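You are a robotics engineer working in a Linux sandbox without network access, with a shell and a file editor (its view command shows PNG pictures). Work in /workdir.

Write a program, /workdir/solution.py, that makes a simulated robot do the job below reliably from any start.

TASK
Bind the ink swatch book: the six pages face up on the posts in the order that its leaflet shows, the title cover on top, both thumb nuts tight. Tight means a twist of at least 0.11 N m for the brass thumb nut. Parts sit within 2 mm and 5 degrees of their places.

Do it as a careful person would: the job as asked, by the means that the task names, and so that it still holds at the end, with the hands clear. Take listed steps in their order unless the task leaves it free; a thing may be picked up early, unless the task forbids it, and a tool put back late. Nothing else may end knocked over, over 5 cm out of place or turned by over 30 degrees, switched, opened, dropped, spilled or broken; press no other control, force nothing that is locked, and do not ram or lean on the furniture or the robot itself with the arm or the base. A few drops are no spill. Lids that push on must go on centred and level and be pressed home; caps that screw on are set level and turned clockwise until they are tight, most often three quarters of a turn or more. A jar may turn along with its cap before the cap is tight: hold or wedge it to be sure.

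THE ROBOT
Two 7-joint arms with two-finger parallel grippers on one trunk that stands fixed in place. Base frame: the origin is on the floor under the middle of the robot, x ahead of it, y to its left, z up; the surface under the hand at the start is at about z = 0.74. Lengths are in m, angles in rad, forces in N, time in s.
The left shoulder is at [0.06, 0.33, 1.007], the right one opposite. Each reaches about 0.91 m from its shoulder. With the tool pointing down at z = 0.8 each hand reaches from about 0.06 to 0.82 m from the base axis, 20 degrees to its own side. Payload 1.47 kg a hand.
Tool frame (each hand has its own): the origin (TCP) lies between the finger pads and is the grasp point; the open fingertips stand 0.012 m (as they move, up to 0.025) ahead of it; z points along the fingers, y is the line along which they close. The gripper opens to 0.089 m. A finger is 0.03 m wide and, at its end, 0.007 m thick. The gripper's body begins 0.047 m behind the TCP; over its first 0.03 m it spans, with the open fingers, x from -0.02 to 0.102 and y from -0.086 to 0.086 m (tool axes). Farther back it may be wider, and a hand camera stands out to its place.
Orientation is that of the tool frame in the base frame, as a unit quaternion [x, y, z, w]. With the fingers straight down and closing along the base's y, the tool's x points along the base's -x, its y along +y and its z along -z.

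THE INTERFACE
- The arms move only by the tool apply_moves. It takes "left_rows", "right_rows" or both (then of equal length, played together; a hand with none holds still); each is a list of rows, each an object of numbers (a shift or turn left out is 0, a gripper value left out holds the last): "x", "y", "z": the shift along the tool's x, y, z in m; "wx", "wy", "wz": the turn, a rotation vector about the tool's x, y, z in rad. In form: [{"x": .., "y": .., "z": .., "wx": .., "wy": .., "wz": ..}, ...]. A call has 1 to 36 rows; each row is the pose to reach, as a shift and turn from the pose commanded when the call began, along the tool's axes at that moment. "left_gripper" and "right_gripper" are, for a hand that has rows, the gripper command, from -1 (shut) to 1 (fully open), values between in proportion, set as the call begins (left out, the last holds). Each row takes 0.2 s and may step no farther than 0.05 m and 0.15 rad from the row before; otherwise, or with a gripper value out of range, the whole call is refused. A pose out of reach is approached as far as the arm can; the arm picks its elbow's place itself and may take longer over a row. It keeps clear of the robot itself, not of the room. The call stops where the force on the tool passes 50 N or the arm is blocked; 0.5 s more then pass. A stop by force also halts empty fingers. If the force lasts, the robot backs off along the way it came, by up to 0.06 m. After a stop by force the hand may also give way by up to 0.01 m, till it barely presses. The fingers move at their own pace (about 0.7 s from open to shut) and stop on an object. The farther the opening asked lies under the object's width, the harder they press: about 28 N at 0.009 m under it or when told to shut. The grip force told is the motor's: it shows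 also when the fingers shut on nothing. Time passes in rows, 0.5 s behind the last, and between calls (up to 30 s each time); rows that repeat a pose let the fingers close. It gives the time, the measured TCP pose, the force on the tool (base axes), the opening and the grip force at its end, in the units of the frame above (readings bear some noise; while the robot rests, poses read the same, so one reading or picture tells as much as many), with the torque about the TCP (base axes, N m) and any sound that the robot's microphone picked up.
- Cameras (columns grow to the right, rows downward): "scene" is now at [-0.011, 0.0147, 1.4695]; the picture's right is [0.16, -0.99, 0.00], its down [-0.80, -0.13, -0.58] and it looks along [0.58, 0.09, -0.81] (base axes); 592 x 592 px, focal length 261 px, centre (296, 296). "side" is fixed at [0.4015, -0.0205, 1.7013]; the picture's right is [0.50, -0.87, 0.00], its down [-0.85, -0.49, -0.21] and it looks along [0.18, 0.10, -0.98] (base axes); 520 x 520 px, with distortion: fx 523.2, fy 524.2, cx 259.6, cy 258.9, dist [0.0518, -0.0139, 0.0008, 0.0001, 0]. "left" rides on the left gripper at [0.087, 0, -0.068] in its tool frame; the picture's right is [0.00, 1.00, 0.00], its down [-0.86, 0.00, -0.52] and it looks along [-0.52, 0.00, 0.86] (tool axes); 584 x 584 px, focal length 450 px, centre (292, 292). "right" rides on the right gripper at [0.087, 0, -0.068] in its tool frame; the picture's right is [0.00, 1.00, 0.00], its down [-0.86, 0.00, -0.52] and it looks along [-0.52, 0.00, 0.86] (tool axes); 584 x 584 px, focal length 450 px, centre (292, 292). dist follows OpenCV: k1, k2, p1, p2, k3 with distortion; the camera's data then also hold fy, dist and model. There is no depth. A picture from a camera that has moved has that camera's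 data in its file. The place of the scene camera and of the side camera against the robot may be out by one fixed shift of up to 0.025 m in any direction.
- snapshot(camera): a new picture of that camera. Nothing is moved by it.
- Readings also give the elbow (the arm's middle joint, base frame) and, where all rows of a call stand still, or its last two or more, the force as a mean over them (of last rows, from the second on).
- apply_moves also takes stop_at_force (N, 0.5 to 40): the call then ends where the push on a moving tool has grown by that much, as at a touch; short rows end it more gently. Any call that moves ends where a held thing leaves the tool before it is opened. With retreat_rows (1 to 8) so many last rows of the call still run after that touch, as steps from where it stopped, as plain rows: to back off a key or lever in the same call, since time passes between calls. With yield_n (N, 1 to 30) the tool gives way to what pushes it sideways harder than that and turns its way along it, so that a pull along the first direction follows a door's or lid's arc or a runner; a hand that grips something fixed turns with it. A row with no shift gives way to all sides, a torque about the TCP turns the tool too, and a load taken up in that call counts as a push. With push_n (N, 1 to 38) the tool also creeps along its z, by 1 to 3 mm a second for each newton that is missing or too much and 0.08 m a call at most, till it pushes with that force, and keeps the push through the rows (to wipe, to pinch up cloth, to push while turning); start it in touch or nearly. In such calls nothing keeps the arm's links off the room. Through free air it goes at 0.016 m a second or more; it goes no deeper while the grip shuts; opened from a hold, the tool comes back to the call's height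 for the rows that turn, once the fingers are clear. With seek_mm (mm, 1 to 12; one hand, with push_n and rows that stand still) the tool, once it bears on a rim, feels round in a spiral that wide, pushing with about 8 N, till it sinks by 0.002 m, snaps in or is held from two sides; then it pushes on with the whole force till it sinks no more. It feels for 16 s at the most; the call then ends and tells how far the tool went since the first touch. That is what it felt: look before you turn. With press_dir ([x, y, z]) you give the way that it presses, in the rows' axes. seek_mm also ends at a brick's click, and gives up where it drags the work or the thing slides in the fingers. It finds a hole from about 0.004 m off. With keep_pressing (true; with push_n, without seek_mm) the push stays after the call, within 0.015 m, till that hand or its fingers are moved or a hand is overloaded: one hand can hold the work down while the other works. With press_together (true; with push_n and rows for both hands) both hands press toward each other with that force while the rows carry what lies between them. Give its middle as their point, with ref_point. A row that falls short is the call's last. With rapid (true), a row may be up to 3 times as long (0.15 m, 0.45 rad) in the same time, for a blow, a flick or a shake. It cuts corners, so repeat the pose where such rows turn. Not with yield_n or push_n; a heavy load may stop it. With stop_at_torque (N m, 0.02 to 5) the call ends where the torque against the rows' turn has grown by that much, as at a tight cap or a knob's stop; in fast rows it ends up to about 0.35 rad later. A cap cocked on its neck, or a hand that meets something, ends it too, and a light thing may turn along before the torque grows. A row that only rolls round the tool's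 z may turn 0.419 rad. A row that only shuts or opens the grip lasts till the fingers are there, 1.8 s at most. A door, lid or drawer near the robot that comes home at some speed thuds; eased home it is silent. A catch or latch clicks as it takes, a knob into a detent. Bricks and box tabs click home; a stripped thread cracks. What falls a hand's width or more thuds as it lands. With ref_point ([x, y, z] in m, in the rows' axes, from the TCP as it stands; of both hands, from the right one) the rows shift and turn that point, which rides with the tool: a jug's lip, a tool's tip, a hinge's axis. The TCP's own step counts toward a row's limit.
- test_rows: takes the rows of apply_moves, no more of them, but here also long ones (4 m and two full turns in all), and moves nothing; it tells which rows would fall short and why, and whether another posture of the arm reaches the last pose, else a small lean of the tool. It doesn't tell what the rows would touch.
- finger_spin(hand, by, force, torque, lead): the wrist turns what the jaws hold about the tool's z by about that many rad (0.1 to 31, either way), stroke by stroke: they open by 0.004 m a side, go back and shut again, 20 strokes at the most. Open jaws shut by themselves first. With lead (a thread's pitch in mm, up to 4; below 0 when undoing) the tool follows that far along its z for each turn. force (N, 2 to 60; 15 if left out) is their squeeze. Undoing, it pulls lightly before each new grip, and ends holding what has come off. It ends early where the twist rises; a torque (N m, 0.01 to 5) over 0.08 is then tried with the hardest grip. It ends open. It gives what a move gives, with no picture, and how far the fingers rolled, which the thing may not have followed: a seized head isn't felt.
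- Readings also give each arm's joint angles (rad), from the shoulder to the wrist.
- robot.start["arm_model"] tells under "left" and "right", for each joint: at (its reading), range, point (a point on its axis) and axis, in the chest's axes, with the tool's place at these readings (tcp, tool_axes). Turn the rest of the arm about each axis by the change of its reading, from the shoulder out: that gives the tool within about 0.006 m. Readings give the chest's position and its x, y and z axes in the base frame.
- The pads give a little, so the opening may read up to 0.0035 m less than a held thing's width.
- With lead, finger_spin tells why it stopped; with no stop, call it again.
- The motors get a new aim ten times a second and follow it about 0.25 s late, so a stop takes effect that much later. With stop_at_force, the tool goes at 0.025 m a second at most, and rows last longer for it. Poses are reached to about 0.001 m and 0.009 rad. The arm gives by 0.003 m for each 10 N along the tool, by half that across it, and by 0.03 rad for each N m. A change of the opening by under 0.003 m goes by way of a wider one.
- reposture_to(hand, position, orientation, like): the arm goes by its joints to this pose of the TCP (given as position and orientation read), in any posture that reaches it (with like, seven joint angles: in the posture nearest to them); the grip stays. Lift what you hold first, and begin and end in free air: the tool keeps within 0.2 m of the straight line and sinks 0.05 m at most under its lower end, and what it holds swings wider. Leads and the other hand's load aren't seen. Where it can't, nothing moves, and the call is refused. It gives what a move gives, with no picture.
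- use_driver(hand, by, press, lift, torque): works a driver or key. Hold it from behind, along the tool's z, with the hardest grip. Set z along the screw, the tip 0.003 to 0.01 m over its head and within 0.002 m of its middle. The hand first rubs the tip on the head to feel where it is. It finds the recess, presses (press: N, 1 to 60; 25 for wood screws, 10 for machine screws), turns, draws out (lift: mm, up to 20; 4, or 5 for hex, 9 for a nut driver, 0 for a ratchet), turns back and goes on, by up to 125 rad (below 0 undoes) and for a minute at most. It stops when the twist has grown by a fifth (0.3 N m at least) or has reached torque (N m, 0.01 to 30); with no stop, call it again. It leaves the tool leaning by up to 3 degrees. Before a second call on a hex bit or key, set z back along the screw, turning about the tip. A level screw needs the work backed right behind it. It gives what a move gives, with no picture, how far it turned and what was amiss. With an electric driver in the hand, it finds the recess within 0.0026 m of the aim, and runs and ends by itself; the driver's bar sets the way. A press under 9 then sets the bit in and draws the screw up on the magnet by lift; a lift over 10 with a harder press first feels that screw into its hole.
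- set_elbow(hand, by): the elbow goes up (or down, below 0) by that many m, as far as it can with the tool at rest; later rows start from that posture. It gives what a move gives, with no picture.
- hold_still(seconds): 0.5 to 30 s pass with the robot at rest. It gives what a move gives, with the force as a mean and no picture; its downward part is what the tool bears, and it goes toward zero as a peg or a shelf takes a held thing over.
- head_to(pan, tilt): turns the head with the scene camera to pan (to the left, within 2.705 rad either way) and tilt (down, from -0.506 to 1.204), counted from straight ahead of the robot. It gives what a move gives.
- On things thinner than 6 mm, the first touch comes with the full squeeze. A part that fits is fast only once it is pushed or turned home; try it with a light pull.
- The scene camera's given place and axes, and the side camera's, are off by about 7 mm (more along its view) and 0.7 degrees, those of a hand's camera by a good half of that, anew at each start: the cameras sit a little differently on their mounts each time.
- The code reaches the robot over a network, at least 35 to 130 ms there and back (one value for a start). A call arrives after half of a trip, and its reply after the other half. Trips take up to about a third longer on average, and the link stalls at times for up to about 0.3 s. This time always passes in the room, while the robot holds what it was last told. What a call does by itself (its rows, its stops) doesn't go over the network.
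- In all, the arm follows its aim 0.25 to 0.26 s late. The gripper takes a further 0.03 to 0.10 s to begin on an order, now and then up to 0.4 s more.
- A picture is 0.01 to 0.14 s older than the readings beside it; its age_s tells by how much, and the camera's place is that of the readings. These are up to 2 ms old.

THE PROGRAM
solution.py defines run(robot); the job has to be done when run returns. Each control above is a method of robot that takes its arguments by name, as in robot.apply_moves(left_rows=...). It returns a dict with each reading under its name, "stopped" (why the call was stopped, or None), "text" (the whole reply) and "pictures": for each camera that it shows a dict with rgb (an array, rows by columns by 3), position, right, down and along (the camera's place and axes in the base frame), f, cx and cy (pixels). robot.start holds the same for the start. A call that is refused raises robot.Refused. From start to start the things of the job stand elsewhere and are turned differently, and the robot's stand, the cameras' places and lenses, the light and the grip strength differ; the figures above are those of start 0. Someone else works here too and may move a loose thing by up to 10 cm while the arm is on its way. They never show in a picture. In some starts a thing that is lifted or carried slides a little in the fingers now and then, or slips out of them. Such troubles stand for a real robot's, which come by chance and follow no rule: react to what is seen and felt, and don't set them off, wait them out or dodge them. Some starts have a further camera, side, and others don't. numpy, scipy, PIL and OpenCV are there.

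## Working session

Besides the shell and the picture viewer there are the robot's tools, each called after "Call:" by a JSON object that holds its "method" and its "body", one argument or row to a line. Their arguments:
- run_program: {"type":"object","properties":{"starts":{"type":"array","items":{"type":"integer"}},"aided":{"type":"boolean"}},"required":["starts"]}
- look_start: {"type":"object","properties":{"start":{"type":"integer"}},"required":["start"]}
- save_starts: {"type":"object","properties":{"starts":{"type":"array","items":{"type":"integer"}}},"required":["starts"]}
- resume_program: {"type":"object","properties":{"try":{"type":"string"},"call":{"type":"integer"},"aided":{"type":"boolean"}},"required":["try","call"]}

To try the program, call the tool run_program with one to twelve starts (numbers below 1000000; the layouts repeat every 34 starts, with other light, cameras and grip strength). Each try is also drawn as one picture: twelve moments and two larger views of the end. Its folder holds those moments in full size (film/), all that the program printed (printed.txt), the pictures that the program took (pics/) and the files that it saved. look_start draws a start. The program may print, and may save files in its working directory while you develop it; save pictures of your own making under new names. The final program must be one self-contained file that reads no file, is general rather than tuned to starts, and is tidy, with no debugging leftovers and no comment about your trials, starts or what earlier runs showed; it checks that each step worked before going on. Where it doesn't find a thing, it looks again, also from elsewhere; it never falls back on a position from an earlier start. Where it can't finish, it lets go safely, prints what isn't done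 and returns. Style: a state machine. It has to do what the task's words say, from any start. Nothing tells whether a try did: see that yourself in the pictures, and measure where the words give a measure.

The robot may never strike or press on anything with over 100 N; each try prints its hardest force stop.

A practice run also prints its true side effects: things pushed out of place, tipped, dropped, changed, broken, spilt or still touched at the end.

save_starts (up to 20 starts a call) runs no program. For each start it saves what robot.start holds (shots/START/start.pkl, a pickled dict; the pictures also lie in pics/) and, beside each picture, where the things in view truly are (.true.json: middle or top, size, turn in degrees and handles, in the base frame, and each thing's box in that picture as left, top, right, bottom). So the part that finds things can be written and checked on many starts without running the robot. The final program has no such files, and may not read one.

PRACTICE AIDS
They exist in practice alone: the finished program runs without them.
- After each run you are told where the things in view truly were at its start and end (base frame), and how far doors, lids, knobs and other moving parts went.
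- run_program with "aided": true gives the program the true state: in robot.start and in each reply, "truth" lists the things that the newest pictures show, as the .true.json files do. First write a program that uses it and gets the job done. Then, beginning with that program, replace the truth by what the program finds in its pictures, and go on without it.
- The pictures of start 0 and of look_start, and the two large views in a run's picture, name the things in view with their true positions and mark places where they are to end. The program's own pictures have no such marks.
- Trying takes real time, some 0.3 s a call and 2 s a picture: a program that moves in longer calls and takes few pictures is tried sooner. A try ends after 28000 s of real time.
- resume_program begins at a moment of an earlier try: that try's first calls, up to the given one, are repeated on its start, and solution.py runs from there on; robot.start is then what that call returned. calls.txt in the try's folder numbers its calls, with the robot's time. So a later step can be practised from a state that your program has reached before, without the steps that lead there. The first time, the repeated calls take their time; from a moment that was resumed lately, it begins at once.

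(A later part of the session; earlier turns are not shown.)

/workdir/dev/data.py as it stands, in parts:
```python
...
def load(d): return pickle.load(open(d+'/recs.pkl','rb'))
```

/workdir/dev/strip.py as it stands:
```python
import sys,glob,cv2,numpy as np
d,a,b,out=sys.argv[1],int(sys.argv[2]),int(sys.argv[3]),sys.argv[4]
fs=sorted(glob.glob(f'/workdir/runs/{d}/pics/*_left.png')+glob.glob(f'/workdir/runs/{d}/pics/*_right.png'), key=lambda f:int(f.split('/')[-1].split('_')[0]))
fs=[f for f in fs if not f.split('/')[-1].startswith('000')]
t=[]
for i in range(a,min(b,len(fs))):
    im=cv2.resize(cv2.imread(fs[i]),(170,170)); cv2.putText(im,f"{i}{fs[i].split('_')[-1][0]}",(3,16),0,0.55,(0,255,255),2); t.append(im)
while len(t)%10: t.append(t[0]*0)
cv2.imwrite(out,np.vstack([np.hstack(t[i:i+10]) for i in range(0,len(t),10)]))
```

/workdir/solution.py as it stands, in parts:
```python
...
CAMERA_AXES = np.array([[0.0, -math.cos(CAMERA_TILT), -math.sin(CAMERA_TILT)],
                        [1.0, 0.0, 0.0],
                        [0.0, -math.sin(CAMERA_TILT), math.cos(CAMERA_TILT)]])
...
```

```bash
cd /workdir && python3 dev/strip.py 037_start1390 70 146 /tmp/st1390.png; python3 dev/strip.py 036_start1379 64 144 /tmp/st1379.png; python3 dev/strip.py 037_start1392 34 54 /tmp/st1392.png; for d in runs/03[567]_start*; do echo -n "$(basename $d | cut -c10-):$(wc -l < $d/calls.txt) "; done
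```

```text
1360:470 1361:412 1362:426 1363:437 1364:415 1365:444 1366:394 1367:527 1368:438 1369:454 1370:443 1371:414 1372:451 1373:431 1374:419 1375:397 1376:472 1377:406 1378:454 1379:513 1380:444 1381:381 1382:416 1383:391 1384:416 1385:418 1386:468 1387:494 1388:464 1389:423 1390:496 1391:456 1392:386 1393:446 
```

```bash
cd /workdir && sed -n 1,60p solution.py && sed -n 1723,2339p solution.py | cut -c1-200 | head -330
```

```text
"""Bind the ink swatch book: six pages in the leaflet's order, the title cover, two thumb nuts.

The hand cameras are calibrated on the pages, every part is located by fitting its known shape to
pictures, and a state machine (class Binder) takes the parts one by one and checks each step.
Lengths are in m and angles in rad unless a name says otherwise.
"""
import collections
import contextlib
import enum
import functools
import itertools
import math

import cv2
import numpy as np
from scipy.ndimage import maximum_filter1d
from scipy.spatial.transform import Rotation

# ---------------------------------------------------------------- the kit
PAGE_SIZE = (0.096, 0.052, 0.0024)
COVER_SIZE = (0.100, 0.056, 0.003)
BOARD_SIZE = (0.66, 0.25, 0.012)
BOARD_OFFSET = 0.035                       # from the nest to the board's middle, toward the posts
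RISER_SIZE = (0.062, 0.022, 0.008)         # the block on which a sheet is laid out
HOLES = np.array([[-0.032, 0.017, 0.0], [0.032, 0.017, 0.0]])
HOLE_RADIUS = 0.003
POST_HEIGHT, POST_RADIUS, POST_TIP_RADIUS = 0.027, 0.00235, 0.0017
NEST_WALL, NEST_ARM = 0.0086, 0.024        # the corner blocks round the back cover
SWATCHES = [(0.00473, -0.02006, 0.01640, 0.00269, 0.25),                  # x0, y0, x1, y1, share of white
            (0.01816, -0.02006, 0.02987, 0.00269, 0.50),
            (0.03157, -0.02006, 0.04337, 0.00269, 0.75)]
LABEL = (-0.0337, -0.021, 0.0337, 0.004)
INKS = ("red", "green", "teal", "blue", "purple", "black")
INK_HUES = (354, 125, 184, 216, 267)       # degrees; black has none
TITLE = "title"
BOOK = "book"                              # the title cover as it looks with nuts over its holes
LEAFLET_LEAN = math.radians(33)
NUT_RADIUS, NUT_DISC = 0.010, 0.008        # the knurled disc
NUT_FOOT = 0.007                           # from the middle of the disc down to the end of the collar
NUT_SOLIDS = ((0.0095, -0.0037, 0.0037), (0.0064, -0.0066, -0.0037))      # radius and z span between the chamfers
BORE_RADIUS = 0.0028
NUT_SLIDE = 0.0045                         # how far it slides down a post before the thread begins
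THREAD_PITCH_MM = 0.8
NUT_TORQUE = 0.16                          # N m at the wrist; 0.11 counts as tight

# ---------------------------------------------------------------- the robot
HANDS = ("left", "right")
TABLE_GUESS = 0.74
PARKING = np.array([0.56, 0.30, 0.97])     # for the left hand; far enough out for the upper arm to lean forward
MAX_OPENING = 0.089
FINGER_WIDTH, FINGER_THICKNESS = 0.030, 0.007
CAMERA_PLACE = np.array([0.087, 0.0, -0.068])
CAMERA_TILT = math.atan2(0.517, 0.856)
CAMERA_AXES = np.array([[0.0, -math.cos(CAMERA_TILT), -math.sin(CAMERA_TILT)],
                        [1.0, 0.0, 0.0],
                        [0.0, -math.sin(CAMERA_TILT), math.cos(CAMERA_TILT)]])
UP = np.array([0.0, 0.0, 1.0])
DEG = math.pi / 180


class Binder(Worker):
    """The state machine. Each state is the method of its name, and returns the state that follows."""

    def __init__(self, robot):
        super().__init__(robot)
        self.order = None                  # the names of the sheets, from the bottom up
        self.calibrated = []
        self.seated = [False, False]       # for each post, whether its nut has been run down
        self.tight = [False, False]
        self.job = None                    # the name of the sheet, or the index of the post, that is being worked on
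        self.nut = None                    # the loose nut that is meant for that post
        self.grip = None                   # the pose of the held thing in the tool frame
        self.width = None
        self.rest_pitch = None             # the tool's pitch at which the held nut is to be laid down
        self.posts_seen_by = None
        self.book_in_doubt = False         # whether it may have been tipped out of its nest
        self.title = None                  # the pose in which its title cover was then seen
        self.failed = []                   # tool poses of grasps that did not hold
        self.pushed = []                   # pushes that the sheet has had where it lies
        self.tries = collections.Counter()         # of each state for each job
        self.lately = collections.Counter()        # of each state since the part was chosen or last picked up
        self.knocks = 0
        self.trouble = None

    def run(self):
        state = State.STAND_BY
        while state:
            state = self.step(state)

    def step(self, state):
        self.tries[state, self.job] += 1
        self.lately[state] += 1
        if self.tries[state, self.job] > MOST_TRIES * (3 if state in (State.CHOOSE, State.RECOVER) else 1):
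            self.trouble = f"{state.name} was tried too often" + (f" (last: {self.trouble})" if self.trouble else "")
            state = State.GIVE_UP
        try:
            return getattr(self, state.name.lower())()
        except Exception as trouble:       # a Trouble, a refused call or a failed fit: the hand is made safe alike
            self.trouble = trouble
            return {State.GIVE_UP: State.CLEAR, State.CLEAR: None}.get(state, State.RECOVER)

    def start_afresh(self):
        self.failed, self.pushed = [], []
        self.lately.clear()

    # ------------------------------------------------------------ getting to know the table
    def stand_by(self):
        for hand, spot in zip(self.rig.hands, OVERVIEW_SPOTS):
            if not hand.reposture(overview_pose(*spot)):
                raise Trouble("an arm does not get over the table")
        return State.SURVEY

    def survey(self):
        scene, views, covers = self.scene, [], []
        for view in self.overviews():
            views.append(view)
            sheets = self.sheets_in(view)
            scene.sheets.update(sheets)
            if sheets:
                covers += filter(None, [find_cover(view, level(view.on_level(view.centre, cover_level(sheets))), 0.75)])
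            if len(views) > 1 and covers and len(scene.sheets) > len(INKS):
                break
        if not covers or len(scene.sheets) < 3:
            raise Trouble("the kit is not to be seen")
        scene.set_board(max(covers, key=lambda cover: cover.support))
        scene.leaflet_foot = leaflet_foot(views, scene.board)
        for hand in self.hands:
            hand.parking.p[1] = scene.board.p[1] + hand.side * (BOARD_SIZE[0] / 2 + 0.05)
        for view in views:
            self.note_nuts(view)
        return State.CHOOSE

    def read_leaflet(self):
        plane = self.scene.leaflet(LEAFLET_LEAN) @ Pose([0, 0.18, 0])
        for yaw, hand in itertools.product((30, 50, 15), self.hands):
            R = downward(hand.side * yaw * DEG, 15 * DEG, hand.side * 30 * DEG)
            pose = aim(plane.place([0, 0.045, 0]), 0.58, R)
            if self.scene.effort(hand, pose) < math.inf:
                self.use(hand)
                self.go(pose, MAX_OPENING)
                inks = read_leaflet(hand.look(), plane)
                if inks:
                    self.order = inks + [TITLE]
                    return State.CHOOSE
        raise Trouble("the leaflet can't be read")

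    def calibrate_hand(self):
        scene = self.scene
        self.use(next(hand for hand in self.hands if hand not in self.calibrated))
        sheets = self.calibrate()
        guess = sheets and level([*scene.cover.pose.p[:2], cover_level(sheets)], scene.cover.pose.yaw)
        cover = guess and self.measure_cover(guess, ON_A_LEVEL)
        if not cover:
            raise Trouble("the camera can't be calibrated")
        shift = scene.cover.pose.p - cover.pose.p if self.calibrated else np.zeros(3)
        if not self.calibrated:
            scene.set_board(cover)
        self.hand.shift_frame(shift)
        for name, sheet in sheets.items():
            scene.sheets[name] = Sheet(name, sheet.pose.shifted(shift))
        self.calibrated.append(self.hand)
        for sheet in scene.sheets.values():
            scene.put_riser_under(sheet)
        return State.CHOOSE

    def choose(self):
        scene = self.scene
        self.start_afresh()
        if self.order is None:
            return State.READ_LEAFLET
        if len(self.calibrated) < len(self.hands):
            return State.CALIBRATE_HAND
        if len(scene.bound) < len(self.order):
            self.job = self.order[len(scene.bound)]
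            return State.PICK_SHEET if self.job in scene.sheets else State.FIND_SHEET
        if self.book_in_doubt:
            return State.FIND_BOOK
        if not all(self.seated):
            self.job = self.seated.index(False)
            return State.SPIN_NUT if scene.on_post[self.job] else State.FIND_NUT
        if not all(self.tight):
            self.job = self.tight.index(False)
            return State.TIGHTEN
        return State.INSPECT

    # ------------------------------------------------------------ the sheets
    def find_sheet(self):
        scene = self.scene
        last = scene.sheets.pop(self.job, None)
        near = (last or scene.cover).pose.p
        views = itertools.chain(self.looks_at(near, 0.27, [(180, -25)]),
                                self.looks_at(near, 0.22, [(90, -25), (270, -25)]), self.overviews(near))
        for view in views:
            scene.sheets.update(self.sheets_in(view, self.job))
            sheet = scene.sheets.get(self.job)
            if sheet:
                if last is None or gap(sheet.pose, last.pose) > 0.015:
                    self.failed, self.pushed = [], []
                return State.CHECK_SHEET if scene.threaded(sheet) else State.PICK_SHEET
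        raise Trouble(f"the {self.job} sheet is not to be seen")

    def pick_sheet(self):
        scene, name = self.scene, self.job
        daring = self.lately[State.PUSH_SHEET] > 2
        grasp = plan_sheet_grasp(scene, scene.sheets[name], self.hands, self.failed, daring)
        if grasp is None or len(self.failed) > 1:
            self.trouble = f"the {name} sheet can't be grasped where it lies"
            return State.PUSH_SHEET if self.lately[State.FIND_SHEET] else State.FIND_SHEET
        self.use(grasp.hand)
        hand = self.hand
        self.go(grasp.pose.raised(HOVER), grasp.opening)
        view = hand.look()
        sheet = refit_sheet(name, scene.sheets[name].pose, [view], 0.55 if self.lately[State.FIND_SHEET] == 0 else 0.3)
        if sheet is None or sheet.read_name(view) not in (name, None):
            self.failed.append(grasp.pose)
            return State.FIND_SHEET
        scene.sheets[name] = sheet
        if not self.tries[State.FIND_SHEET, name]:
            scene.put_riser_under(sheet)
        first, grasp = grasp, plan_sheet_grasp(scene, sheet, [hand], self.failed, daring, grasp.pose)
        if grasp is None or gap(grasp.pose, first.pose) > 0.02:
            return State.PICK_SHEET
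        if not self.close_on(grasp):
            return State.FIND_SHEET
        self.grip = hand.pose.inverse() @ scene.sheets.pop(name).pose
        self.failed.append(grasp.pose)
        hand.travel(hand.pose.raised(0.03))
        self.see_held_sheet()
        self.start_afresh()
        return State.THREAD_SHEET

    def push_sheet(self):
        """Push a sheet that has fallen badly to where it can be grasped."""
        self.failed = []
        least = min(0.012 * (self.lately[State.PUSH_SHEET] - 3), 0.04)
        push = plan_push(self.scene, self.scene.sheets[self.job], self.hands, self.pushed, least)
        if push is None:
            return State.FIND_SHEET
        self.pushed.append(push)
        self.use(push.hand)
        hand = self.hand
        self.go(push.pose.raised(HOVER), 0.0)
        hand.lower(push.pose.raised(-0.003 * push.touch), TOUCH, 0.008)
        if hand.pose.p[2] < push.pose.p[2] + 0.002:
            start = hand.pose.raised(-0.0008 * push.touch)
            hand.move(start, start.shifted(push.shift), step=0.004, stop_at_force=PUSH)
            hand.move(hand.pose.shifted(0.4 * (start.p - hand.pose.p)), step=0.004, stop_at_force=PUSH)
        hand.travel(hand.pose.raised(HOVER))
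        return State.FIND_SHEET

    def close_on(self, grasp):
        """Go down to a grasp and close the fingers. Returns whether they hold a thing of the right width."""
        hand = self.hand
        opening = grasp.opening if abs(grasp.opening - hand.opening) > 0.003 else None
        hand.travel(grasp.pose.raised(HOVER / 2), opening=opening)
        hand.lower(grasp.pose.raised(-0.006 * grasp.touch), TOUCH, 0.008)
        if hand.pose.p[2] < grasp.pose.p[2] + 0.004:
            hand.set_opening(grasp.width - SQUEEZE)
            if hand.holds(grasp.width):
                self.width = grasp.width
                return True
            hand.set_opening(grasp.opening)
        self.failed.append(grasp.pose)
        hand.travel(hand.pose.raised(HOVER))
        return False

    def see_held_sheet(self):
        """Take a picture and bring the grip up to date. Returns the sheet's pose."""
        view = self.hand.look()
        guesses = [view.tool @ self.grip @ level([x, 0, 0], yaw)
                   for x in (0, -0.01, 0.01) for yaw in (0, -0.2, 0.2, -0.35, 0.35)]
        fits = (refit_sheet(self.job, guess, [view], 0.3) for guess in guesses)
        sheet = next(filter(None, fits), None) if self.hand.holds(self.width) else None
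        if sheet is None:
            raise Trouble(f"the {self.job} sheet is not seen in the hand")
        self.grip = view.tool.inverse() @ sheet.pose
        return sheet.pose

    def sheet_load(self):
        x, y, z = sheet_size(self.job)
        return self.grip.place(grid(np.linspace(-x / 2, x / 2, 5), [-y / 2, y / 2], [-z]))

    def thread_sheet(self):
        scene, hand, name = self.scene, self.hand, self.job
        holes = HOLES - UP * sheet_size(name)[2]
        posts = np.array([scene.post(0), scene.post(1)])
        aside = THREADING_ASIDE[self.lately[State.BACK_OFF] % len(THREADING_ASIDE)]
        for over in (TRAVEL_GAP, 0.003, 0.003, 0.003, 0.003):
            seat = threading_pose(scene, hand, name, self.grip, self.width)[1]
            if seat is None:
                return State.LAY_SHEET_DOWN
            above = seat.raised(scene.post_top + over - (seat @ self.grip).place(holes)[:, 2].min())
            self.go(above.shifted(aside), load=self.sheet_load())
            miss = self.see_held_sheet().place(holes) - posts - aside
            if over < TRAVEL_GAP and np.linalg.norm(miss[:, :2], axis=1).max() < 0.0008:
                break
        seat = threading_pose(scene, hand, name, self.grip, self.width)[1] or seat
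        stopped = hand.lower(seat.shifted(aside), TOUCH, 0.02)
        if not hand.holds(self.width):
            raise Trouble(stopped)
        if stopped and (hand.pose @ self.grip).place(holes)[:, 2].max() > scene.post_top - 0.003:
            return State.BACK_OFF
        self.let_go()
        return State.CHECK_SHEET

    def back_off(self):
        """Lift a sheet whose holes have missed the posts."""
        self.hand.travel(self.hand.pose.raised(TRAVEL_GAP))
        self.see_held_sheet()
        return State.THREAD_SHEET if self.lately[State.BACK_OFF] < len(THREADING_ASIDE) else State.LAY_SHEET_DOWN

    def let_go(self):
        """Open the fingers, note where the held thing now is, and rise."""
        hand = self.hand
        self.note_held_thing()
        hand.set_opening(self.width + SQUEEZE)
        hand.travel(hand.pose.raised(HOVER))

    def note_held_thing(self):
        """Hand the held thing back to the scene, at the place under the hand."""
        pose, self.grip = self.hand.pose @ self.grip, None
        if self.job in self.order:
            fall = self.scene.heights(pose.p) - sheet_size(self.job)[2]
            self.scene.sheets[self.job] = Sheet(self.job, pose.raised(-fall))
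        else:
            self.nut = Nut(pose.raised(NUT_FOOT - self.scene.heights(pose.p)))
            self.scene.nuts.append(self.nut)

    def lay_sheet_down(self):
        pose = sheet_rest_pose(self.scene, self.hand, self.job, self.grip, self.width)
        if pose is None:
            pose = self.hand.pose.raised(-self.scene.heights(self.hand.pose.place(self.sheet_load())).min())
        self.go(pose.raised(0.015), load=self.sheet_load())
        self.hand.lower(pose, TOUCH)
        self.let_go()
        return State.FIND_POSTS if self.lately[State.BACK_OFF] > 1 else State.FIND_SHEET

    def check_sheet(self):
        """Make sure that the right sheet lies flat on the stack, with the posts through its holes."""
        scene, name = self.scene, self.job
        seat, presses = scene.seat(name), self.lately[State.PRESS_SHEET]
        here = [self.hand.look()] if np.linalg.norm(self.hand.pose.p - seat.p) < 0.09 else []
        views = itertools.chain(here, self.looks_at(seat.p, 0.17, [(90, -10), (270, -10)]))
        fits = ((refit_sheet(name, guess, [view]), view) for view in views for guess in (seat, scene.sheets[name].pose))
        clear = ((sheet, view) for sheet, view in fits
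                 if sheet and sheet.support > CLEARLY_SEEN and sheet.read_name(view) in (name, None))
        sheet, view = next(clear, (None, None))
        if sheet is None or not scene.threaded(sheet):
            return State.FIND_SHEET
        scene.sheets[name] = sheet
        high = (sheet.pose.place(HOLES) - seat.place(HOLES))[:, 2].max()
        if high > (0.005 if presses else 0.0022) or sheet.pose.tilt > 2.5 * DEG:
            return State.PRESS_SHEET if presses < 2 + self.lately[State.PUSH_SHEET] else State.PICK_SHEET
        posts = refit_cover(scene.cover.pose, [view], SHIFTED, scene.stack + sheet.size[2])
        doubt = posts.support < 0.65 or gap(posts.pose, scene.cover.pose) > 0.003 or self.lately[State.BACK_OFF] > 1
        if doubt and not self.lately[State.FIND_POSTS]:
            return State.FIND_POSTS
        scene.bound.append(scene.sheets.pop(name).name)
        return State.CHOOSE

    def find_posts(self):
        """Measure anew where the posts stand, since the board may have been shifted."""
        scene = self.scene
        threaded = scene.threaded(scene.sheets[self.job])
        cover = self.measure_cover(scene.cover.pose, SHIFTED, scene.stack + threaded * sheet_size(self.job)[2])
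        if cover is None:
            raise Trouble("the posts are not to be seen")
        scene.cover = cover
        return State.CHECK_SHEET if threaded else State.FIND_SHEET

    def press_sheet(self):
        """Push a sheet that hangs on the posts down with the shut fingers, between the posts."""
        scene = self.scene
        spot = scene.seat(self.job).place(HOLES.mean(axis=0) * 0.8)
        options = [(0.6 * rank + abs(pitch) / 20, hand, downward(scene.cover.pose.yaw + yaw * DEG, pitch * DEG))
                   for (rank, hand), yaw, pitch in itertools.product(enumerate(self.hands), (90, 270), (0, -10, -20))]

        def assess(hand, R):
            pose = Pose(spot - R[:, 2] * tip_reach(0), R)
            return scene.effort(hand, pose), (hand, pose)
        hand, pose = cheapest(options, assess)
        self.use(hand)
        self.go(pose.raised(POST_HEIGHT + 0.005), 0.0)
        hand.lower(pose.raised(-0.002), 6)
        hand.travel(pose.raised(POST_HEIGHT + 0.07))
        return State.CHECK_SHEET

    # ------------------------------------------------------------ the nuts
    def find_nut(self):
        scene = self.scene
```

```bash
cd /workdir && sed -n 2051,2339p solution.py | cut -c1-200; sed -n 296,402p solution.py
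```

```text
    def find_nut(self):
        scene = self.scene
        searches = itertools.chain(self.looks_at(self.nut.pose.p, 0.3, [(180, -25)]) if self.nut else [],
                                   self.overviews(self.nut and self.nut.pose.p))
        while True:
            tip = scene.post(self.job)
            for guess in sorted(scene.nuts, key=lambda nut: (nut is not self.nut, np.linalg.norm(nut.pose.p - tip))):
                nut = self.measure_loose_nut(guess.pose.p)
                scene.nuts.remove(guess)
                post = nut and scene.post_under(nut)
                if post is not None:
                    scene.on_post[post], self.nut = scene.on_post[post] or nut, None
                    return State.CHOOSE
                if nut:
                    same = scene.nuts_near(nut.pose.p, 1.3 * NUT_RADIUS)
                    scene.nuts = [nut] + [other for other in scene.nuts if other not in same]
                    self.nut = nut
                    return State.PICK_NUT
                if guess is self.nut:
                    break
            view = next(searches, None)
            if view is None:
                raise Trouble("no loose nut is to be seen")
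            self.note_nuts(view)

    def pick_nut(self):
        scene, nut = self.scene, self.nut
        grasp = (plan_nut_grasp(scene, nut, self.hands, self.job, self.failed)
                 or plan_nut_rescue(scene, nut, self.hands, self.failed))
        if grasp is None:
            self.trouble = "a nut can't be grasped where it lies"
            self.nut = next((other for other in scene.nuts if other is not nut), nut)
            return State.FIND_NUT
        self.use(grasp.hand)
        hand = self.hand
        if self.tries[State.PICK_NUT, self.job] == 1 or self.posts_seen_by is not hand:
            slack = SHIFTED if self.tries[State.SET_NUT, self.job] else HARDLY_MOVED
            cover, self.posts_seen_by = self.measure_cover(scene.cover.pose, slack, scene.stack), hand
            if cover is None:
                self.book_in_doubt = True
                return State.CHOOSE
            scene.cover = cover
        self.go(grasp.pose.raised(HOVER), grasp.opening)
        view = hand.look()
        seen = best_nut([nut.pose], [view], (0.005, 0.005, 0.00003, 0.002, 0.002, 0.002))
        if seen.support < 0.5 / (1 + len(self.failed)):
            self.failed.append(grasp.pose)
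            return State.FIND_NUT
        if not self.close_on(grasp._replace(pose=grasp.pose.shifted(seen.pose.p - nut.pose.p))):
            self.note_nuts(view, 1.3 * NUT_RADIUS)
            return State.FIND_NUT
        view = hand.look()
        held = best_nut([seen.pose], [view], (0.002, 0.002, 0.00003, 0.002, 0.002, 0.002))
        self.grip = view.tool.inverse() @ (held if held.support > 0.5 else seen).pose
        self.rest_pitch = grasp.then
        scene.nuts.remove(nut)
        hand.travel(hand.pose.raised(0.03))
        if not hand.holds(self.width):
            raise Trouble("the nut has slipped out of the fingers")
        self.lately.clear()
        return State.SET_NUT if grasp.then is None else State.LAY_NUT_DOWN

    def see_held_nut(self):
        """Take a picture and bring the grip up to date. Returns the nut's pose."""
        view = self.hand.look()
        last = view.tool @ self.grip
        nut = best_nut([last], [view], (0.0002, 0.0002, 0.0002, 0.002, 0.002, 0.002))
        if nut.support < 0.55 or np.linalg.norm(nut.pose.p - last.p) > 0.0008:
            starts = [last.shifted(view.tool.R[:, 0] * x - UP * z)
                      for x in (-0.003, 0, 0.003) for z in (0, 0.002, 0.004)]
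            nut = best_nut(starts, [view], (0.0002, 0.0002, 0.002, 0.02, 0.02, 0.02), last)
            self.grip = view.tool.inverse() @ nut.pose
        if nut.support < 0.4 or not self.hand.holds(self.width):
            self.grip = view.tool.inverse() @ last
            raise Trouble("the nut is not seen in the hand")
        return view.tool @ self.grip

    def nut_load(self):
        return self.grip.p + 1.1 * NUT_RADIUS * np.vstack([np.eye(3), -np.eye(3)])

    def lay_nut_down(self):
        upright = np.clip(upright_pitch(self.grip.R[:, 2]), -60 * DEG, 20 * DEG)
        pitch = upright if self.rest_pitch is None else self.rest_pitch
        pose = nut_rest_pose(self.scene, self.hand, self.grip, pitch)[1]
        if pose is None:
            pose = self.hand.pose.raised(-self.scene.heights(self.hand.pose.place(self.nut_load())).min())
        self.go(pose.raised(0.015), load=self.nut_load())
        self.hand.lower(pose.raised(-0.003), TOUCH, 0.012)
        self.let_go()
        return State.CHOOSE

    def set_nut(self):
        """Lower the nut on to its post. Once it has caught it is not moved again: the loose book would come along."""
        scene, hand, index = self.scene, self.hand, self.job
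        tries = self.lately[State.SET_NUT]
        tip = scene.post(index) + THREADING_ASIDE[(tries - 1) % len(THREADING_ASIDE)]
        pose = nut_on_post_pose(scene, hand, index, self.grip, -0.2 * NUT_SLIDE)[1]
        if pose is None:
            return State.LAY_NUT_DOWN
        for over in (TRAVEL_GAP, 0.003, 0.003, 0.003, 0.003):
            R = swing(pose.R @ self.grip.R[:, 2], UP) @ pose.R
            pose = Pose(tip + UP * NUT_FOOT - R @ self.grip.p, R)
            self.go(pose.raised(over), load=self.nut_load())
            miss = self.see_held_nut().place(-UP * NUT_FOOT) - tip
            if over < TRAVEL_GAP and np.linalg.norm(miss[:2]) < 0.0007:
                break
        borne = hand.lower(pose.raised(-2 * NUT_SLIDE), TOUCH, 0.02)
        with contextlib.suppress(Trouble):
            self.see_held_nut()
        sunk = tip[2] + NUT_FOOT - (hand.pose @ self.grip).p[2]
        self.book_in_doubt = True
        if not borne or sunk < NUT_CAUGHT:
            hand.travel(hand.pose.raised(TRAVEL_GAP))
            view, seat = hand.look(), scene.cover.pose.raised(scene.stack)
            if book_support(view, seat) > book_support(view, seat.raised(TRAVEL_GAP)):
                if borne and tries < len(THREADING_ASIDE):
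                    return State.SET_NUT
                self.posts_seen_by = None
                return State.LAY_NUT_DOWN
            hand.lower(pose.raised(-NUT_SLIDE), TOUCH, 0.02)
        self.let_go()
        scene.nuts.remove(self.nut)
        scene.on_post[index] = Nut(Pose(scene.post(index) + UP * (NUT_FOOT - NUT_SLIDE)))
        return State.CHOOSE

    def reach_round_nut(self):
        """Put the open fingers round the nut on the post. Returns the tool's axes, or None if no nut is there."""
        scene, index = self.scene, self.job
        plan = plan_turning(scene, self.hands, scene.on_post[index].pose.p)
        if plan is None:
            raise Trouble("a post is out of reach")
        hand, R = plan
        self.use(hand)
        self.go(round_nut(scene.on_post[index].pose.p, R).raised(0.02), NUT_OPENING)
        self.nut, scene.on_post[index] = scene.on_post[index], self.nut_on_post(index, [hand.look()])
        if scene.on_post[index] is None:
            self.seated[index], self.book_in_doubt = False, True
            scene.nuts.append(self.nut)
            return None
        self.nut = None
        if hand.lower(round_nut(scene.on_post[index].pose.p, R), 4):
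            raise Trouble("the fingers don't get round a nut")
        return R

    def turn_by_strokes(self, R, way):
        """Turn the nut with the whole arm, pressing lightly. Returns why the turning was stopped, or None."""
        hand, middle = self.hand, self.scene.on_post[self.job].pose.p

        def arc(end, step):
            start = turn_vector(hand.pose.R @ R.T)[2]
            angles = np.linspace(start, end, int(abs(end - start) / step) + 2)
            return [round_nut(middle, R, angle) for angle in angles[1:]]
        for _ in range(way.count):
            if hand.play(arc(way.angle / 2, RUNNING.step)):
                raise Trouble("the fingers don't get round a nut")
            hand.set_opening(2 * NUT_RADIUS - SQUEEZE)
            if not hand.holds(2 * NUT_RADIUS):
                raise Trouble("the fingers don't hold the nut")
            stopped = hand.play(arc(-way.angle / 2, way.step), stop_at_torque=way.torque,
                                push_n=3, press_dir=(-hand.pose.R[2]).tolist())
            hand.set_opening(NUT_OPENING)
            if stopped:
                return stopped
            middle = middle - UP * way.angle / (2 * math.pi) * THREAD_PITCH_MM / 1000
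        return None

    def spin_nut(self):
        """Run the nut down: with the wrist alone if the hand can stand upright over it."""
        R, hand = self.reach_round_nut(), self.hand
        if R is None:
            return State.CHOOSE
        if slope(-R[:, 2]) < DEG:
            stopped = hand.act("finger_spin", hand=hand.name, by=31.0, force=15,
                               torque=NUT_TORQUE, lead=THREAD_PITCH_MM)["stopped"]
        else:
            stopped = self.turn_by_strokes(R, RUNNING)
        self.seated[self.job] = self.book_in_doubt = "torque" in (stopped or "")
        hand.travel(hand.pose.raised(0.02))
        return State.CHOOSE

    def tighten(self):
        """With both nuts run down, turn this one till the twist at the wrist says that it is tight.

        Then wring it on as far as the grip allows, for a margin over the wrist's noisy reading.
        """
        R, hand = self.reach_round_nut(), self.hand
        if R is None:
            return State.CHOOSE
        if "torque" in (self.turn_by_strokes(R, RUNNING) or ""):
            self.turn_by_strokes(R, WRINGING)
            self.tight[self.job] = True
        self.book_in_doubt = True
        hand.travel(hand.pose.raised(0.02))
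        return State.CHOOSE

    # ------------------------------------------------------------ the book as a whole
    def find_book(self):
        """See by its title cover whether the book lies in its nest, which holds it while a nut is turned."""
        scene = self.scene
        seat = scene.nest.raised(scene.stack)
        pitch = -8 * (self.tries[State.FIND_BOOK, self.job] % 3)
        book = measure_book(list(self.looks_at(seat.p, 0.22, [(90, pitch), (180, pitch), (270, pitch)])), seat)
        if book is None:
            raise Trouble("the book is not to be seen")
        self.title = book.pose
        corners = book.pose.place(grid([-0.5, 0.5], [-0.5, 0.5], [0]) * COVER_SIZE)
        if corners[:, 2].max() > seat.p[2] + 0.003 or np.linalg.norm((book.pose.p - seat.p)[:2]) > 0.003:
            return State.NEST_BOOK
        self.book_in_doubt = False
        return State.CHOOSE

    def nest_book(self):
        """Take the book by its sides, and slide it to where it drops into its nest; from afar it is carried."""
        scene = self.scene
        plan = plan_nesting(scene, self.hands, self.title)
        if plan is None:
            raise Trouble("the book can't be grasped where it lies")
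        hand, grasp, goal = plan
        self.use(hand)
        self.go(grasp.raised(HOVER), BOOK_OPENING)
        if hand.lower(grasp, TOUCH, 0.012):
            raise Trouble("the fingers don't get round the book")
        hand.set_opening(COVER_SIZE[1] - SQUEEZE / 2)
        if gap(grasp, goal) > 0.03:
            hand.travel(grasp.raised(TRAVEL_GAP), goal.raised(TRAVEL_GAP))
        hand.move(goal.raised(0.001), step=0.002, stop_at_force=PUSH)
        hand.set_opening(BOOK_OPENING)
        hand.travel(hand.pose.raised(HOVER))
        scene.cover.pose, self.posts_seen_by = scene.nest, None
        return State.FIND_BOOK

    # ------------------------------------------------------------ the end
    def inspect(self):
        """Make sure that both nuts sit right down on the title cover."""
        scene = self.scene
        top = scene.cover.pose.raised(scene.stack).p
        views = list(self.looks_at(top, 0.19, [(90, 0), (180, 0), (270, 0)]))
        for index in (0, 1):
            nut = self.nut_on_post(index, views)
            if nut is None or nut.pose.p[2] > top[2] + NUT_FOOT + 0.002:
                self.seated[index] = self.tight[index] = False
        return State.CLEAR if all(self.tight) else State.CHOOSE

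    def recover(self):
        """Get the hand free, and go on from what it still holds."""
        hand = self.hand
        if self.grip is not None and not hand.holds(self.width):
            self.note_held_thing()
        if self.grip is None and hand.read("grip_force") > 5:
            hand.set_opening(hand.opening + SQUEEZE)
        height = max(0.0, hand.parking.p[2] - hand.pose.p[2])
        if isinstance(self.trouble, Stuck):
            hand.move(hand.pose.raised(height))
            hand.reposture(hand.parking)
        elif not ("blocked" in str(self.trouble) and hand.reposture(hand.pose.raised(min(height, JOINT_SAG)))):
            hand.move(hand.pose.raised(min(height, 0.03)))
        self.knocks += "passed its limit" in str(self.trouble)
        if self.knocks >= MOST_KNOCKS:
            return State.GIVE_UP
        if self.scene.cover is None:
            return State.STAND_BY
        if self.grip is not None and self.job in self.order:
            return State.THREAD_SHEET if self.lately[State.RECOVER] < 3 else State.LAY_SHEET_DOWN
        if self.grip is not None:
            return State.SET_NUT if self.lately[State.RECOVER] < 3 and self.rest_pitch is None else State.LAY_NUT_DOWN
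        if self.order and self.job in self.order[len(self.scene.bound):]:
            return State.FIND_SHEET
        self.book_in_doubt |= self.job in (0, 1) and self.scene.on_post[self.job] is not None
        return State.CHOOSE

    def give_up(self):
        sheets = [name for name in self.order or (*INKS, TITLE) if name not in self.scene.bound]
        print(f"Not done ({self.trouble}). Sheets not bound: {', '.join(sheets) or 'none'}.",
              f"Nuts not tight: {self.tight.count(False)}.")
        if self.grip is not None and self.job in self.order:
            self.lay_sheet_down()
        elif self.grip is not None:
            self.lay_nut_down()
        return State.CLEAR

    def clear(self):
        if self.hand.read("grip_force") > 5:
            self.hand.set_opening(self.hand.opening + SQUEEZE)
        for hand in self.hands:
            self.park(hand)


def run(robot):
    Binder(robot).run()
    def shift_frame(self, by):
        self.frame_error, self.offset, self.pictured = self.frame_error + by, self.offset - by, None

    def act(self, control, **arguments):
        self.pictured = None
        return self.rig.act(control, **arguments)

    def play(self, poses, opening=None, **options):
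        """Run through the poses, one a row. Returns why the move was stopped, or None."""
        start, rows = self.pose, []
        for pose in poses:
            row = np.r_[start.local(pose.p), turn_vector(start.R.T @ pose.R)]
            rows.append(dict(zip(("x", "y", "z", "wx", "wy", "wz"), row.tolist())))
        options[f"{self.name}_rows"] = rows
        if opening is not None:
            options[f"{self.name}_gripper"] = float(np.clip(2 * opening / MAX_OPENING - 1, -1, 1))
        return self.act("apply_moves", **options)["stopped"]

    def spin_and_lean(self, pose):
        """Split an orientation into a lean and a yaw that is counted within the last joint's range."""
        lean, middle = swing(-UP, pose.R[:, 2]), self.kinematics.azimuth(pose) + math.pi
        if np.linalg.norm(pose.p[:2] - self.pose.p[:2]) < 0.02 and np.trace(pose.R.T @ self.pose.R) > 2.99:
            middle -= self.kinematics.sign * self.read("joint angles")[6]
        upright = lean.T @ pose.R
        return middle + wrap(math.atan2(-upright[1, 0], -upright[0, 0]) - middle), turn_vector(lean)

    def between(self, start, goal, step):
        """Poses along a straight line; the hand turns the way that the last joint allows."""
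        (yaw0, lean0), (yaw1, lean1) = self.spin_and_lean(start), self.spin_and_lean(goal)

        def poses(count):
            return [Pose(start.p + t * (goal.p - start.p),
                         turn(lean0 + t * (lean1 - lean0)) @ downward(yaw0 + t * (yaw1 - yaw0)))
                    for t in np.arange(count + 1) / count]
        rough = poses(8)
        angle = 8 * max(np.linalg.norm(turn_vector(a.R.T @ b.R)) for a, b in zip(rough, rough[1:]))
        return poses(max(1, math.ceil(np.linalg.norm(goal.p - start.p) / step), math.ceil(angle / 0.135)))[1:]

    def move(self, *goals, step=0.04, settle=1, opening=None, **options):
        """Go through the goals on straight lines. Returns why the move was stopped, or None."""
        poses = [self.pose]
        for goal in goals:
            poses += self.between(poses[-1], goal, step)
        poses = poses[1:] + [poses[-1]] * settle
        while poses:
            start = self.pose
            count = next((i for i, pose in enumerate(poses[:36])
                          if np.linalg.norm(turn_vector(start.R.T @ pose.R)) > 2.8), 36)
            first = start.inverse() @ poses[0]
            if np.linalg.norm(first.p) > 0.049 or np.linalg.norm(turn_vector(first.R)) > 0.148:
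                raise Stuck("the arm fell short of its way")
            stopped = self.play(poses[:count], opening, **options)
            if stopped:
                return stopped
            poses, opening = poses[count:], None
        return None

    def travel(self, *goals, opening=None):
        """Go through the goals in free air, and make sure that the hand has arrived with its elbow up."""
        goal, stopped = goals[-1], self.move(*goals, opening=opening)
        if stopped:
            raise Trouble(stopped)
        joints = self.kinematics.solve(goal)
        if joints is not None:
            elbow = self.kinematics.elbow(joints)
            if np.linalg.norm(self.read("elbow") - elbow) > 0.08:
                self.act("set_elbow", hand=self.name, by=float(max(0.005, elbow[2] - self.read("elbow")[2])))
        for _ in range(2):
            if gap(self.pose, goal) < 0.005:
                return
            stopped = self.move(goal)
            if stopped:
                raise Trouble(stopped)
        if gap(self.pose, goal) > 0.02:
            raise Stuck("the arm does not get to its place")

    def lower(self, goal, force, gently=0.006):
        """Go straight to the goal, the last part slowly, and stop at a touch. Returns why it stopped, or None."""
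        start = self.pose
        length = np.linalg.norm(goal.p - start.p)
        brake = Pose(goal.p + (start.p - goal.p) * min(1.0, gently / max(length, 1e-6)), goal.R)
        poses = self.between(start, brake, 0.005) + self.between(brake, goal, max(0.0012, gently / 16))
        return self.play(poses + [goal], stop_at_force=force)

    def holds(self, width):
        return self.read("grip_force") > 5 and abs(self.opening - width) < 0.005

    def set_opening(self, opening, **options):
        return self.play([self.pose], opening, **options)

    def reposture(self, goal, legs=1):
        """Go to the goal by the joints, and end with the elbow up. Returns whether the arm can do so."""
        end = self.kinematics.solve(goal)
        if end is None:
            return False
        for joints in np.linspace(self.read("joint angles"), end, legs + 1)[1:]:
            pose = self.kinematics.forward(joints)[0]
            try:
                reading = self.act("reposture_to", hand=self.name, position=(pose.p + self.offset).tolist(),
                                   orientation=Rotation.from_matrix(pose.R).as_quat().tolist(), like=joints.tolist())
            except self.rig.robot.Refused:
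                return False
            if reading["stopped"]:
                raise Trouble(reading["stopped"])
        return True
```

```bash
cd /workdir && grep -n "^HOVER\|^TRAVEL_GAP" solution.py; cat > dev/picks.py <<'EOF'
"""Count the pick-ups in final-build runs from the places of the hand cameras; montage round each repeated one."""
import sys,glob,json,numpy as np,cv2
sys.path.insert(0,'/workdir')
import solution as S
rows=[]
for d in sorted(glob.glob('/workdir/runs/03[567]_start*')):
    fs=sorted(glob.glob(d+'/pics/*_left.png')+glob.glob(d+'/pics/*_right.png'), key=lambda f:int(f.split('/')[-1].split('_')[0]))
    fs=[f for f in fs if not f.split('/')[-1].startswith('000')]
    P=[]
    for f in fs:
        j=json.load(open(f[:-4]+'.json'))
        C=np.array([j['right'],j['down'],j['along']]).T
        R=C@S.CAMERA_AXES.T
        P.append((np.array(j['position'])-R@S.CAMERA_PLACE,R,f.split('_')[-1][0]))
    sheets,nuts=[],[]
    for i in range(1,len(P)):
        (a,Ra,ha),(b,Rb,hb)=P[i-1],P[i]
        if ha!=hb or np.linalg.norm((a-b)[:2])>0.022 or np.trace(Ra.T@Rb)<2.85: continue
        dz=a[2]-b[2]
        if abs(dz-(S.HOVER-0.03))<0.006 and b[2]<0.83: sheets.append(i)
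        elif abs(dz-S.HOVER)<0.008 and b[2]<0.80: nuts.append(i)
    print(d.split('start')[1],len(sheets),sheets,'|',len(nuts),nuts)
EOF
python3 dev/picks.py; md5sum solution.py
```

```text
1128:TRAVEL_GAP = 0.012
1712:HOVER = 0.035
1360 34 [18, 21, 22, 23, 26, 28, 31, 33, 36, 38, 39, 41, 42, 43, 46, 48, 49, 50, 56, 58, 59, 62, 64, 66, 67, 70, 74, 76, 88, 89, 94, 95, 109, 115] | 2 [86, 106]
1361 25 [18, 20, 23, 26, 28, 29, 32, 34, 37, 39, 42, 45, 47, 50, 52, 55, 67, 68, 69, 74, 75, 87, 88, 93, 94] | 2 [65, 85]
1362 29 [18, 20, 21, 23, 24, 27, 29, 33, 35, 36, 38, 39, 40, 42, 45, 47, 48, 51, 53, 56, 58, 61, 64, 74, 75, 81, 95, 96, 97] | 2 [72, 93]
1363 37 [18, 20, 23, 25, 26, 29, 31, 32, 33, 36, 37, 38, 42, 44, 46, 47, 48, 51, 53, 54, 57, 59, 60, 63, 64, 67, 69, 72, 73, 84, 85, 86, 91, 92, 104, 105, 111] | 2 [82, 102]
1364 26 [18, 20, 23, 25, 28, 30, 31, 32, 33, 36, 38, 41, 43, 44, 47, 48, 51, 53, 56, 58, 69, 70, 76, 88, 89, 95] | 2 [67, 86]
1365 31 [18, 20, 21, 22, 25, 27, 29, 30, 33, 35, 36, 39, 41, 42, 45, 47, 50, 53, 55, 56, 57, 62, 64, 75, 76, 77, 78, 84, 100, 105, 106] | 2 [73, 97]
1366 29 [18, 20, 26, 28, 31, 33, 36, 38, 41, 43, 44, 46, 47, 50, 52, 53, 56, 58, 59, 69, 70, 71, 72, 73, 79, 93, 94, 99, 100] | 2 [67, 91]
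1367 30 [18, 20, 22, 23, 24, 27, 29, 32, 37, 39, 42, 44, 47, 50, 52, 53, 56, 58, 59, 61, 71, 72, 73, 78, 79, 91, 92, 97, 98, 99] | 2 [69, 89]
1368 28 [18, 20, 23, 24, 25, 26, 29, 31, 32, 35, 37, 40, 42, 43, 44, 45, 48, 50, 53, 55, 59, 61, 71, 72, 78, 95, 96, 102] | 2 [69, 93]
1369 35 [18, 20, 21, 24, 26, 27, 30, 31, 34, 36, 39, 41, 42, 45, 47, 50, 51, 53, 54, 58, 59, 61, 67, 69, 72, 74, 75, 85, 86, 87, 92, 93, 105, 106, 112] | 2 [83, 103]
1370 25 [18, 20, 23, 25, 28, 30, 31, 33, 36, 38, 39, 40, 43, 45, 49, 52, 54, 57, 59, 60, 61, 73, 79, 98, 100] | 3 [69, 89, 96]
1371 27 [18, 20, 23, 25, 28, 29, 32, 34, 35, 38, 40, 43, 45, 48, 50, 51, 52, 55, 57, 67, 68, 69, 75, 87, 88, 93, 94] | 2 [65, 85]
1372 37 [18, 20, 21, 24, 25, 28, 30, 31, 32, 34, 35, 38, 40, 43, 46, 48, 51, 53, 54, 57, 59, 60, 62, 65, 67, 68, 70, 71, 88, 89, 90, 91, 92, 98, 113, 114, 120] | 3 [81, 86, 111]
1373 31 [18, 22, 25, 27, 29, 32, 34, 37, 39, 40, 41, 42, 45, 47, 48, 51, 53, 56, 58, 59, 61, 62, 72, 73, 78, 79, 91, 92, 93, 98, 99] | 2 [70, 89]
1374 25 [18, 20, 23, 25, 29, 31, 34, 37, 39, 42, 46, 49, 51, 52, 55, 57, 58, 59, 69, 70, 71, 77, 94, 95, 101] | 3 [67, 87, 92]
1375 26 [18, 20, 21, 22, 23, 26, 28, 29, 30, 33, 35, 38, 40, 41, 44, 46, 49, 51, 54, 56, 57, 68, 69, 70, 88, 89] | 2 [65, 86]
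1376 37 [18, 20, 21, 23, 24, 27, 29, 30, 31, 33, 34, 35, 36, 39, 41, 44, 46, 49, 51, 52, 55, 56, 57, 61, 63, 64, 70, 73, 75, 77, 78, 88, 89, 95, 107, 108, 114] | 2 [86, 105]
1377 29 [18, 20, 23, 25, 26, 27, 30, 32, 33, 35, 38, 40, 44, 46, 48, 49, 50, 51, 54, 56, 59, 61, 71, 72, 89, 90, 92, 93, 98] | 2 [69, 87]
1378 22 [18, 20, 23, 25, 28, 30, 32, 33, 36, 38, 41, 43, 46, 48, 49, 52, 54, 55, 67, 96, 97, 103] | 4 [64, 82, 87, 94]
1379 44 [19, 21, 24, 26, 28, 29, 30, 31, 34, 36, 37, 40, 42, 44, 45, 46, 49, 54, 55, 56, 57, 58, 60, 61, 62, 64, 65, 66, 72, 74, 78, 81, 83, 86, 87, 97, 98, 103, 104, 116, 118, 119, 124, 125] | 2 [95, 114]
1380 32 [19, 21, 25, 27, 28, 31, 33, 36, 37, 40, 42, 43, 46, 48, 49, 52, 54, 55, 56, 59, 62, 64, 65, 75, 76, 77, 83, 96, 97, 98, 103, 104] | 2 [73, 94]
1381 30 [18, 20, 23, 25, 26, 27, 30, 32, 35, 37, 38, 41, 43, 46, 49, 51, 52, 54, 55, 59, 61, 62, 63, 73, 74, 75, 81, 93, 94, 100] | 2 [71, 91]
1382 23 [18, 20, 21, 25, 27, 30, 32, 36, 38, 41, 44, 46, 49, 51, 54, 56, 66, 67, 68, 74, 87, 88, 94] | 2 [64, 85]
1383 22 [18, 20, 23, 25, 28, 33, 35, 38, 40, 41, 44, 46, 49, 51, 61, 62, 67, 68, 85, 86, 87, 93] | 3 [59, 78, 83]
1384 26 [18, 20, 23, 24, 27, 29, 31, 34, 36, 37, 40, 45, 47, 48, 51, 53, 56, 58, 68, 69, 75, 87, 88, 89, 94, 95] | 2 [66, 85]
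1385 26 [18, 20, 23, 25, 26, 28, 31, 33, 36, 38, 39, 42, 44, 45, 48, 50, 53, 55, 65, 66, 71, 72, 84, 85, 90, 91] | 2 [63, 82]
1386 26 [18, 20, 24, 26, 29, 31, 34, 36, 37, 38, 41, 43, 46, 48, 49, 53, 55, 76, 77, 82, 83, 97, 98, 103, 104, 105] | 4 [64, 69, 74, 95]
1387 25 [18, 20, 21, 24, 26, 29, 31, 33, 37, 39, 42, 44, 45, 48, 50, 53, 55, 65, 66, 67, 68, 74, 106, 107, 113] | 5 [63, 84, 94, 99, 104]
1388 26 [18, 20, 23, 25, 28, 29, 32, 34, 35, 38, 40, 43, 45, 46, 47, 50, 52, 56, 58, 68, 69, 70, 71, 72, 78, 101] | 4 [66, 88, 93, 98]
1389 24 [18, 20, 23, 25, 28, 34, 36, 39, 41, 42, 45, 47, 50, 51, 54, 56, 66, 67, 72, 73, 85, 86, 91, 92] | 2 [64, 83]
1390 45 [18, 20, 22, 23, 24, 27, 29, 30, 33, 35, 36, 37, 38, 41, 45, 46, 49, 51, 54, 55, 57, 58, 64, 66, 67, 68, 71, 73, 74, 77, 80, 82, 83, 86, 89, 90, 103, 104, 105, 111, 123, 124, 125, 130, 131] | 2 [101, 121]
1391 28 [18, 20, 21, 25, 27, 28, 31, 33, 36, 38, 39, 40, 44, 46, 49, 52, 54, 57, 59, 62, 72, 73, 78, 79, 98, 100, 105, 106] | 3 [70, 91, 96]
1392 26 [18, 20, 21, 24, 27, 29, 30, 33, 35, 38, 40, 44, 46, 49, 51, 52, 55, 57, 67, 68, 73, 74, 86, 87, 92, 93] | 2 [65, 84]
1393 24 [18, 24, 26, 29, 31, 34, 36, 39, 41, 44, 46, 49, 51, 54, 56, 57, 67, 68, 73, 74, 93, 94, 99, 100] | 3 [65, 84, 91]
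ee82786c4843034946b24e532407670c  solution.py
```

```bash
cd /workdir && ls runs/037_start1384/pics | grep png | head -12 | tr '\n' ' '; cat > dev/picks.py <<'EOF'
"""Count the pick-ups in final-build runs from the places of the hand cameras and the calls between pictures."""
import sys,glob,json,numpy as np,cv2,pickle
sys.path.insert(0,'/workdir')
import solution as S
out={}
for d in sorted(glob.glob('/workdir/runs/03[567]_start*')):
    fs=sorted(glob.glob(d+'/pics/*_left.png')+glob.glob(d+'/pics/*_right.png'), key=lambda f:int(f.split('/')[-1].split('_')[0]))
    fs=[f for f in fs if not f.split('/')[-1].startswith('000')]
    calls=[l.split() for l in open(d+'/calls.txt')]
    snaps=[k for k,c in enumerate(calls) if c[3]=='snapshot']
    assert len(snaps)==len(fs),(d,len(snaps),len(fs))
    P=[]
    for f in fs:
        j=json.load(open(f[:-4]+'.json'))
        C=np.array([j['right'],j['down'],j['along']]).T
        R=C@S.CAMERA_AXES.T
        P.append((np.array(j['position'])-R@S.CAMERA_PLACE,R,f.split('_')[-1][0]))
    sheets,nuts=[],[]
    for i in range(1,len(P)):
        (a,Ra,ha),(b,Rb,hb)=P[i-1],P[i]
        n=snaps[i]-snaps[i-1]-1
        if ha!=hb or np.linalg.norm((a-b)[:2])>0.025 or np.trace(Ra.T@Rb)<2.8: continue
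        dz=a[2]-b[2]
        if abs(dz-S.HOVER)<0.008 and b[2]<0.80 and n>=3: nuts.append(i)
        elif not nuts and n>=4 and abs(dz-0.006)<0.008 and b[2]<0.83: sheets.append(i)
    out[d]=(sheets,nuts)
    print(d.split('start')[1],len(sheets),sheets,'|',len(nuts),nuts)
pickle.dump(out,open('/tmp/picks.pkl','wb'))
EOF
python3 dev/picks.py; rm -rf __pycache__
```

```text
000_left.png 000_right.png 000_scene.png 000_side.png 004_left.png 005_right.png 009_left.png 011_left.png 014_left.png 017_left.png 020_left.png 022_left.png 1360 8 [18, 26, 31, 36, 56, 62, 70, 74] | 2 [86, 106]
1361 8 [18, 23, 32, 37, 42, 45, 50, 55] | 2 [65, 85]
1362 7 [18, 27, 33, 45, 51, 56, 61] | 2 [72, 93]
1363 7 [18, 23, 29, 42, 51, 57, 67] | 2 [82, 102]
1364 7 [18, 23, 28, 36, 41, 51, 56] | 2 [67, 86]
1365 7 [18, 25, 33, 39, 45, 53, 62] | 2 [73, 97]
1366 7 [18, 26, 31, 36, 41, 50, 56] | 2 [67, 91]
1367 7 [18, 27, 32, 37, 42, 50, 56] | 2 [69, 89]
1368 7 [18, 29, 35, 40, 48, 53, 59] | 2 [69, 93]
1369 7 [18, 24, 34, 39, 45, 67, 72] | 2 [83, 103]
1370 7 [18, 23, 28, 36, 43, 52, 57] | 3 [69, 89, 96]
1371 7 [18, 23, 32, 38, 43, 48, 55] | 2 [65, 85]
1372 8 [18, 28, 38, 43, 46, 51, 57, 65] | 3 [81, 86, 111]
1373 7 [18, 25, 32, 37, 45, 51, 56] | 2 [70, 89]
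1374 7 [18, 23, 29, 37, 42, 49, 55] | 3 [67, 87, 92]
1375 7 [18, 26, 33, 38, 44, 49, 54] | 2 [65, 86]
1376 8 [18, 27, 39, 44, 49, 61, 70, 73] | 2 [86, 105]
1377 7 [18, 23, 30, 38, 44, 54, 59] | 2 [69, 87]
1378 7 [18, 23, 28, 36, 41, 46, 52] | 4 [64, 82, 87, 94]
1379 7 [19, 24, 34, 40, 49, 72, 81] | 2 [95, 114]
1380 7 [19, 25, 31, 40, 46, 52, 62] | 2 [73, 94]
1381 7 [18, 23, 30, 35, 41, 49, 59] | 2 [71, 91]
1382 7 [18, 25, 30, 36, 44, 49, 54] | 2 [64, 85]
1383 7 [18, 23, 28, 33, 38, 44, 49] | 3 [59, 78, 83]
1384 7 [18, 27, 34, 40, 45, 51, 56] | 2 [66, 85]
1385 7 [18, 23, 31, 36, 42, 48, 53] | 2 [63, 82]
1386 7 [18, 24, 29, 34, 41, 46, 53] | 4 [64, 69, 74, 95]
1387 7 [18, 24, 29, 37, 42, 48, 53] | 5 [63, 84, 94, 99, 104]
1388 7 [18, 23, 32, 38, 43, 50, 56] | 4 [66, 88, 93, 98]
1389 7 [18, 23, 28, 34, 39, 45, 54] | 2 [64, 83]
1390 8 [18, 27, 33, 41, 64, 71, 77, 80] | 2 [101, 121]
1391 7 [18, 25, 31, 36, 44, 52, 57] | 3 [70, 91, 96]
1392 7 [18, 27, 33, 38, 44, 49, 55] | 2 [65, 84]
1393 8 [18, 24, 29, 34, 39, 44, 49, 54] | 3 [65, 84, 91]
```

```bash
cd /workdir && python3 - <<'EOF'
import glob,cv2,numpy as np
sel={1370:[88,89,90,92,93,95,96,97],1372:[80,81,82,83,84,85,86,87],1374:[86,87,88,89,90,91,92,93],1378:[81,82,83,86,87,88,93,94],1383:[77,78,79,80,81,82,83,84],1386:[63,64,65,68,69,70,73,74],1388:[87,88,89,92,93,94,97,98],1391:[90,91,92,93,94,95,96,97],1376:[69,70,71,72,73,74,75,76],1390:[76,77,78,79,80,81,82,83],1392:[37,38,39,40,41,42,43,44]}
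rows=[]
for s,idx in sel.items():
    d=glob.glob(f'runs/03[567]_start{s}')[0]
    fs=sorted(glob.glob(d+'/pics/*_left.png')+glob.glob(d+'/pics/*_right.png'), key=lambda f:int(f.split('/')[-1].split('_')[0]))
    fs=[f for f in fs if not f.split('/')[-1].startswith('000')]
    t=[]
    for i in idx:
        im=cv2.resize(cv2.imread(fs[i])[120:520,92:492],(175,175)); cv2.putText(im,f"{s} {i}{fs[i].split('_')[-1][0]}",(3,16),0,0.5,(0,255,255),2); t.append(im)
    rows.append(np.hstack(t))
cv2.imwrite('/tmp/a.png',np.vstack(rows[:6])); cv2.imwrite('/tmp/b.png',np.vstack(rows[6:]))
EOF
```

```text
(no output)
```

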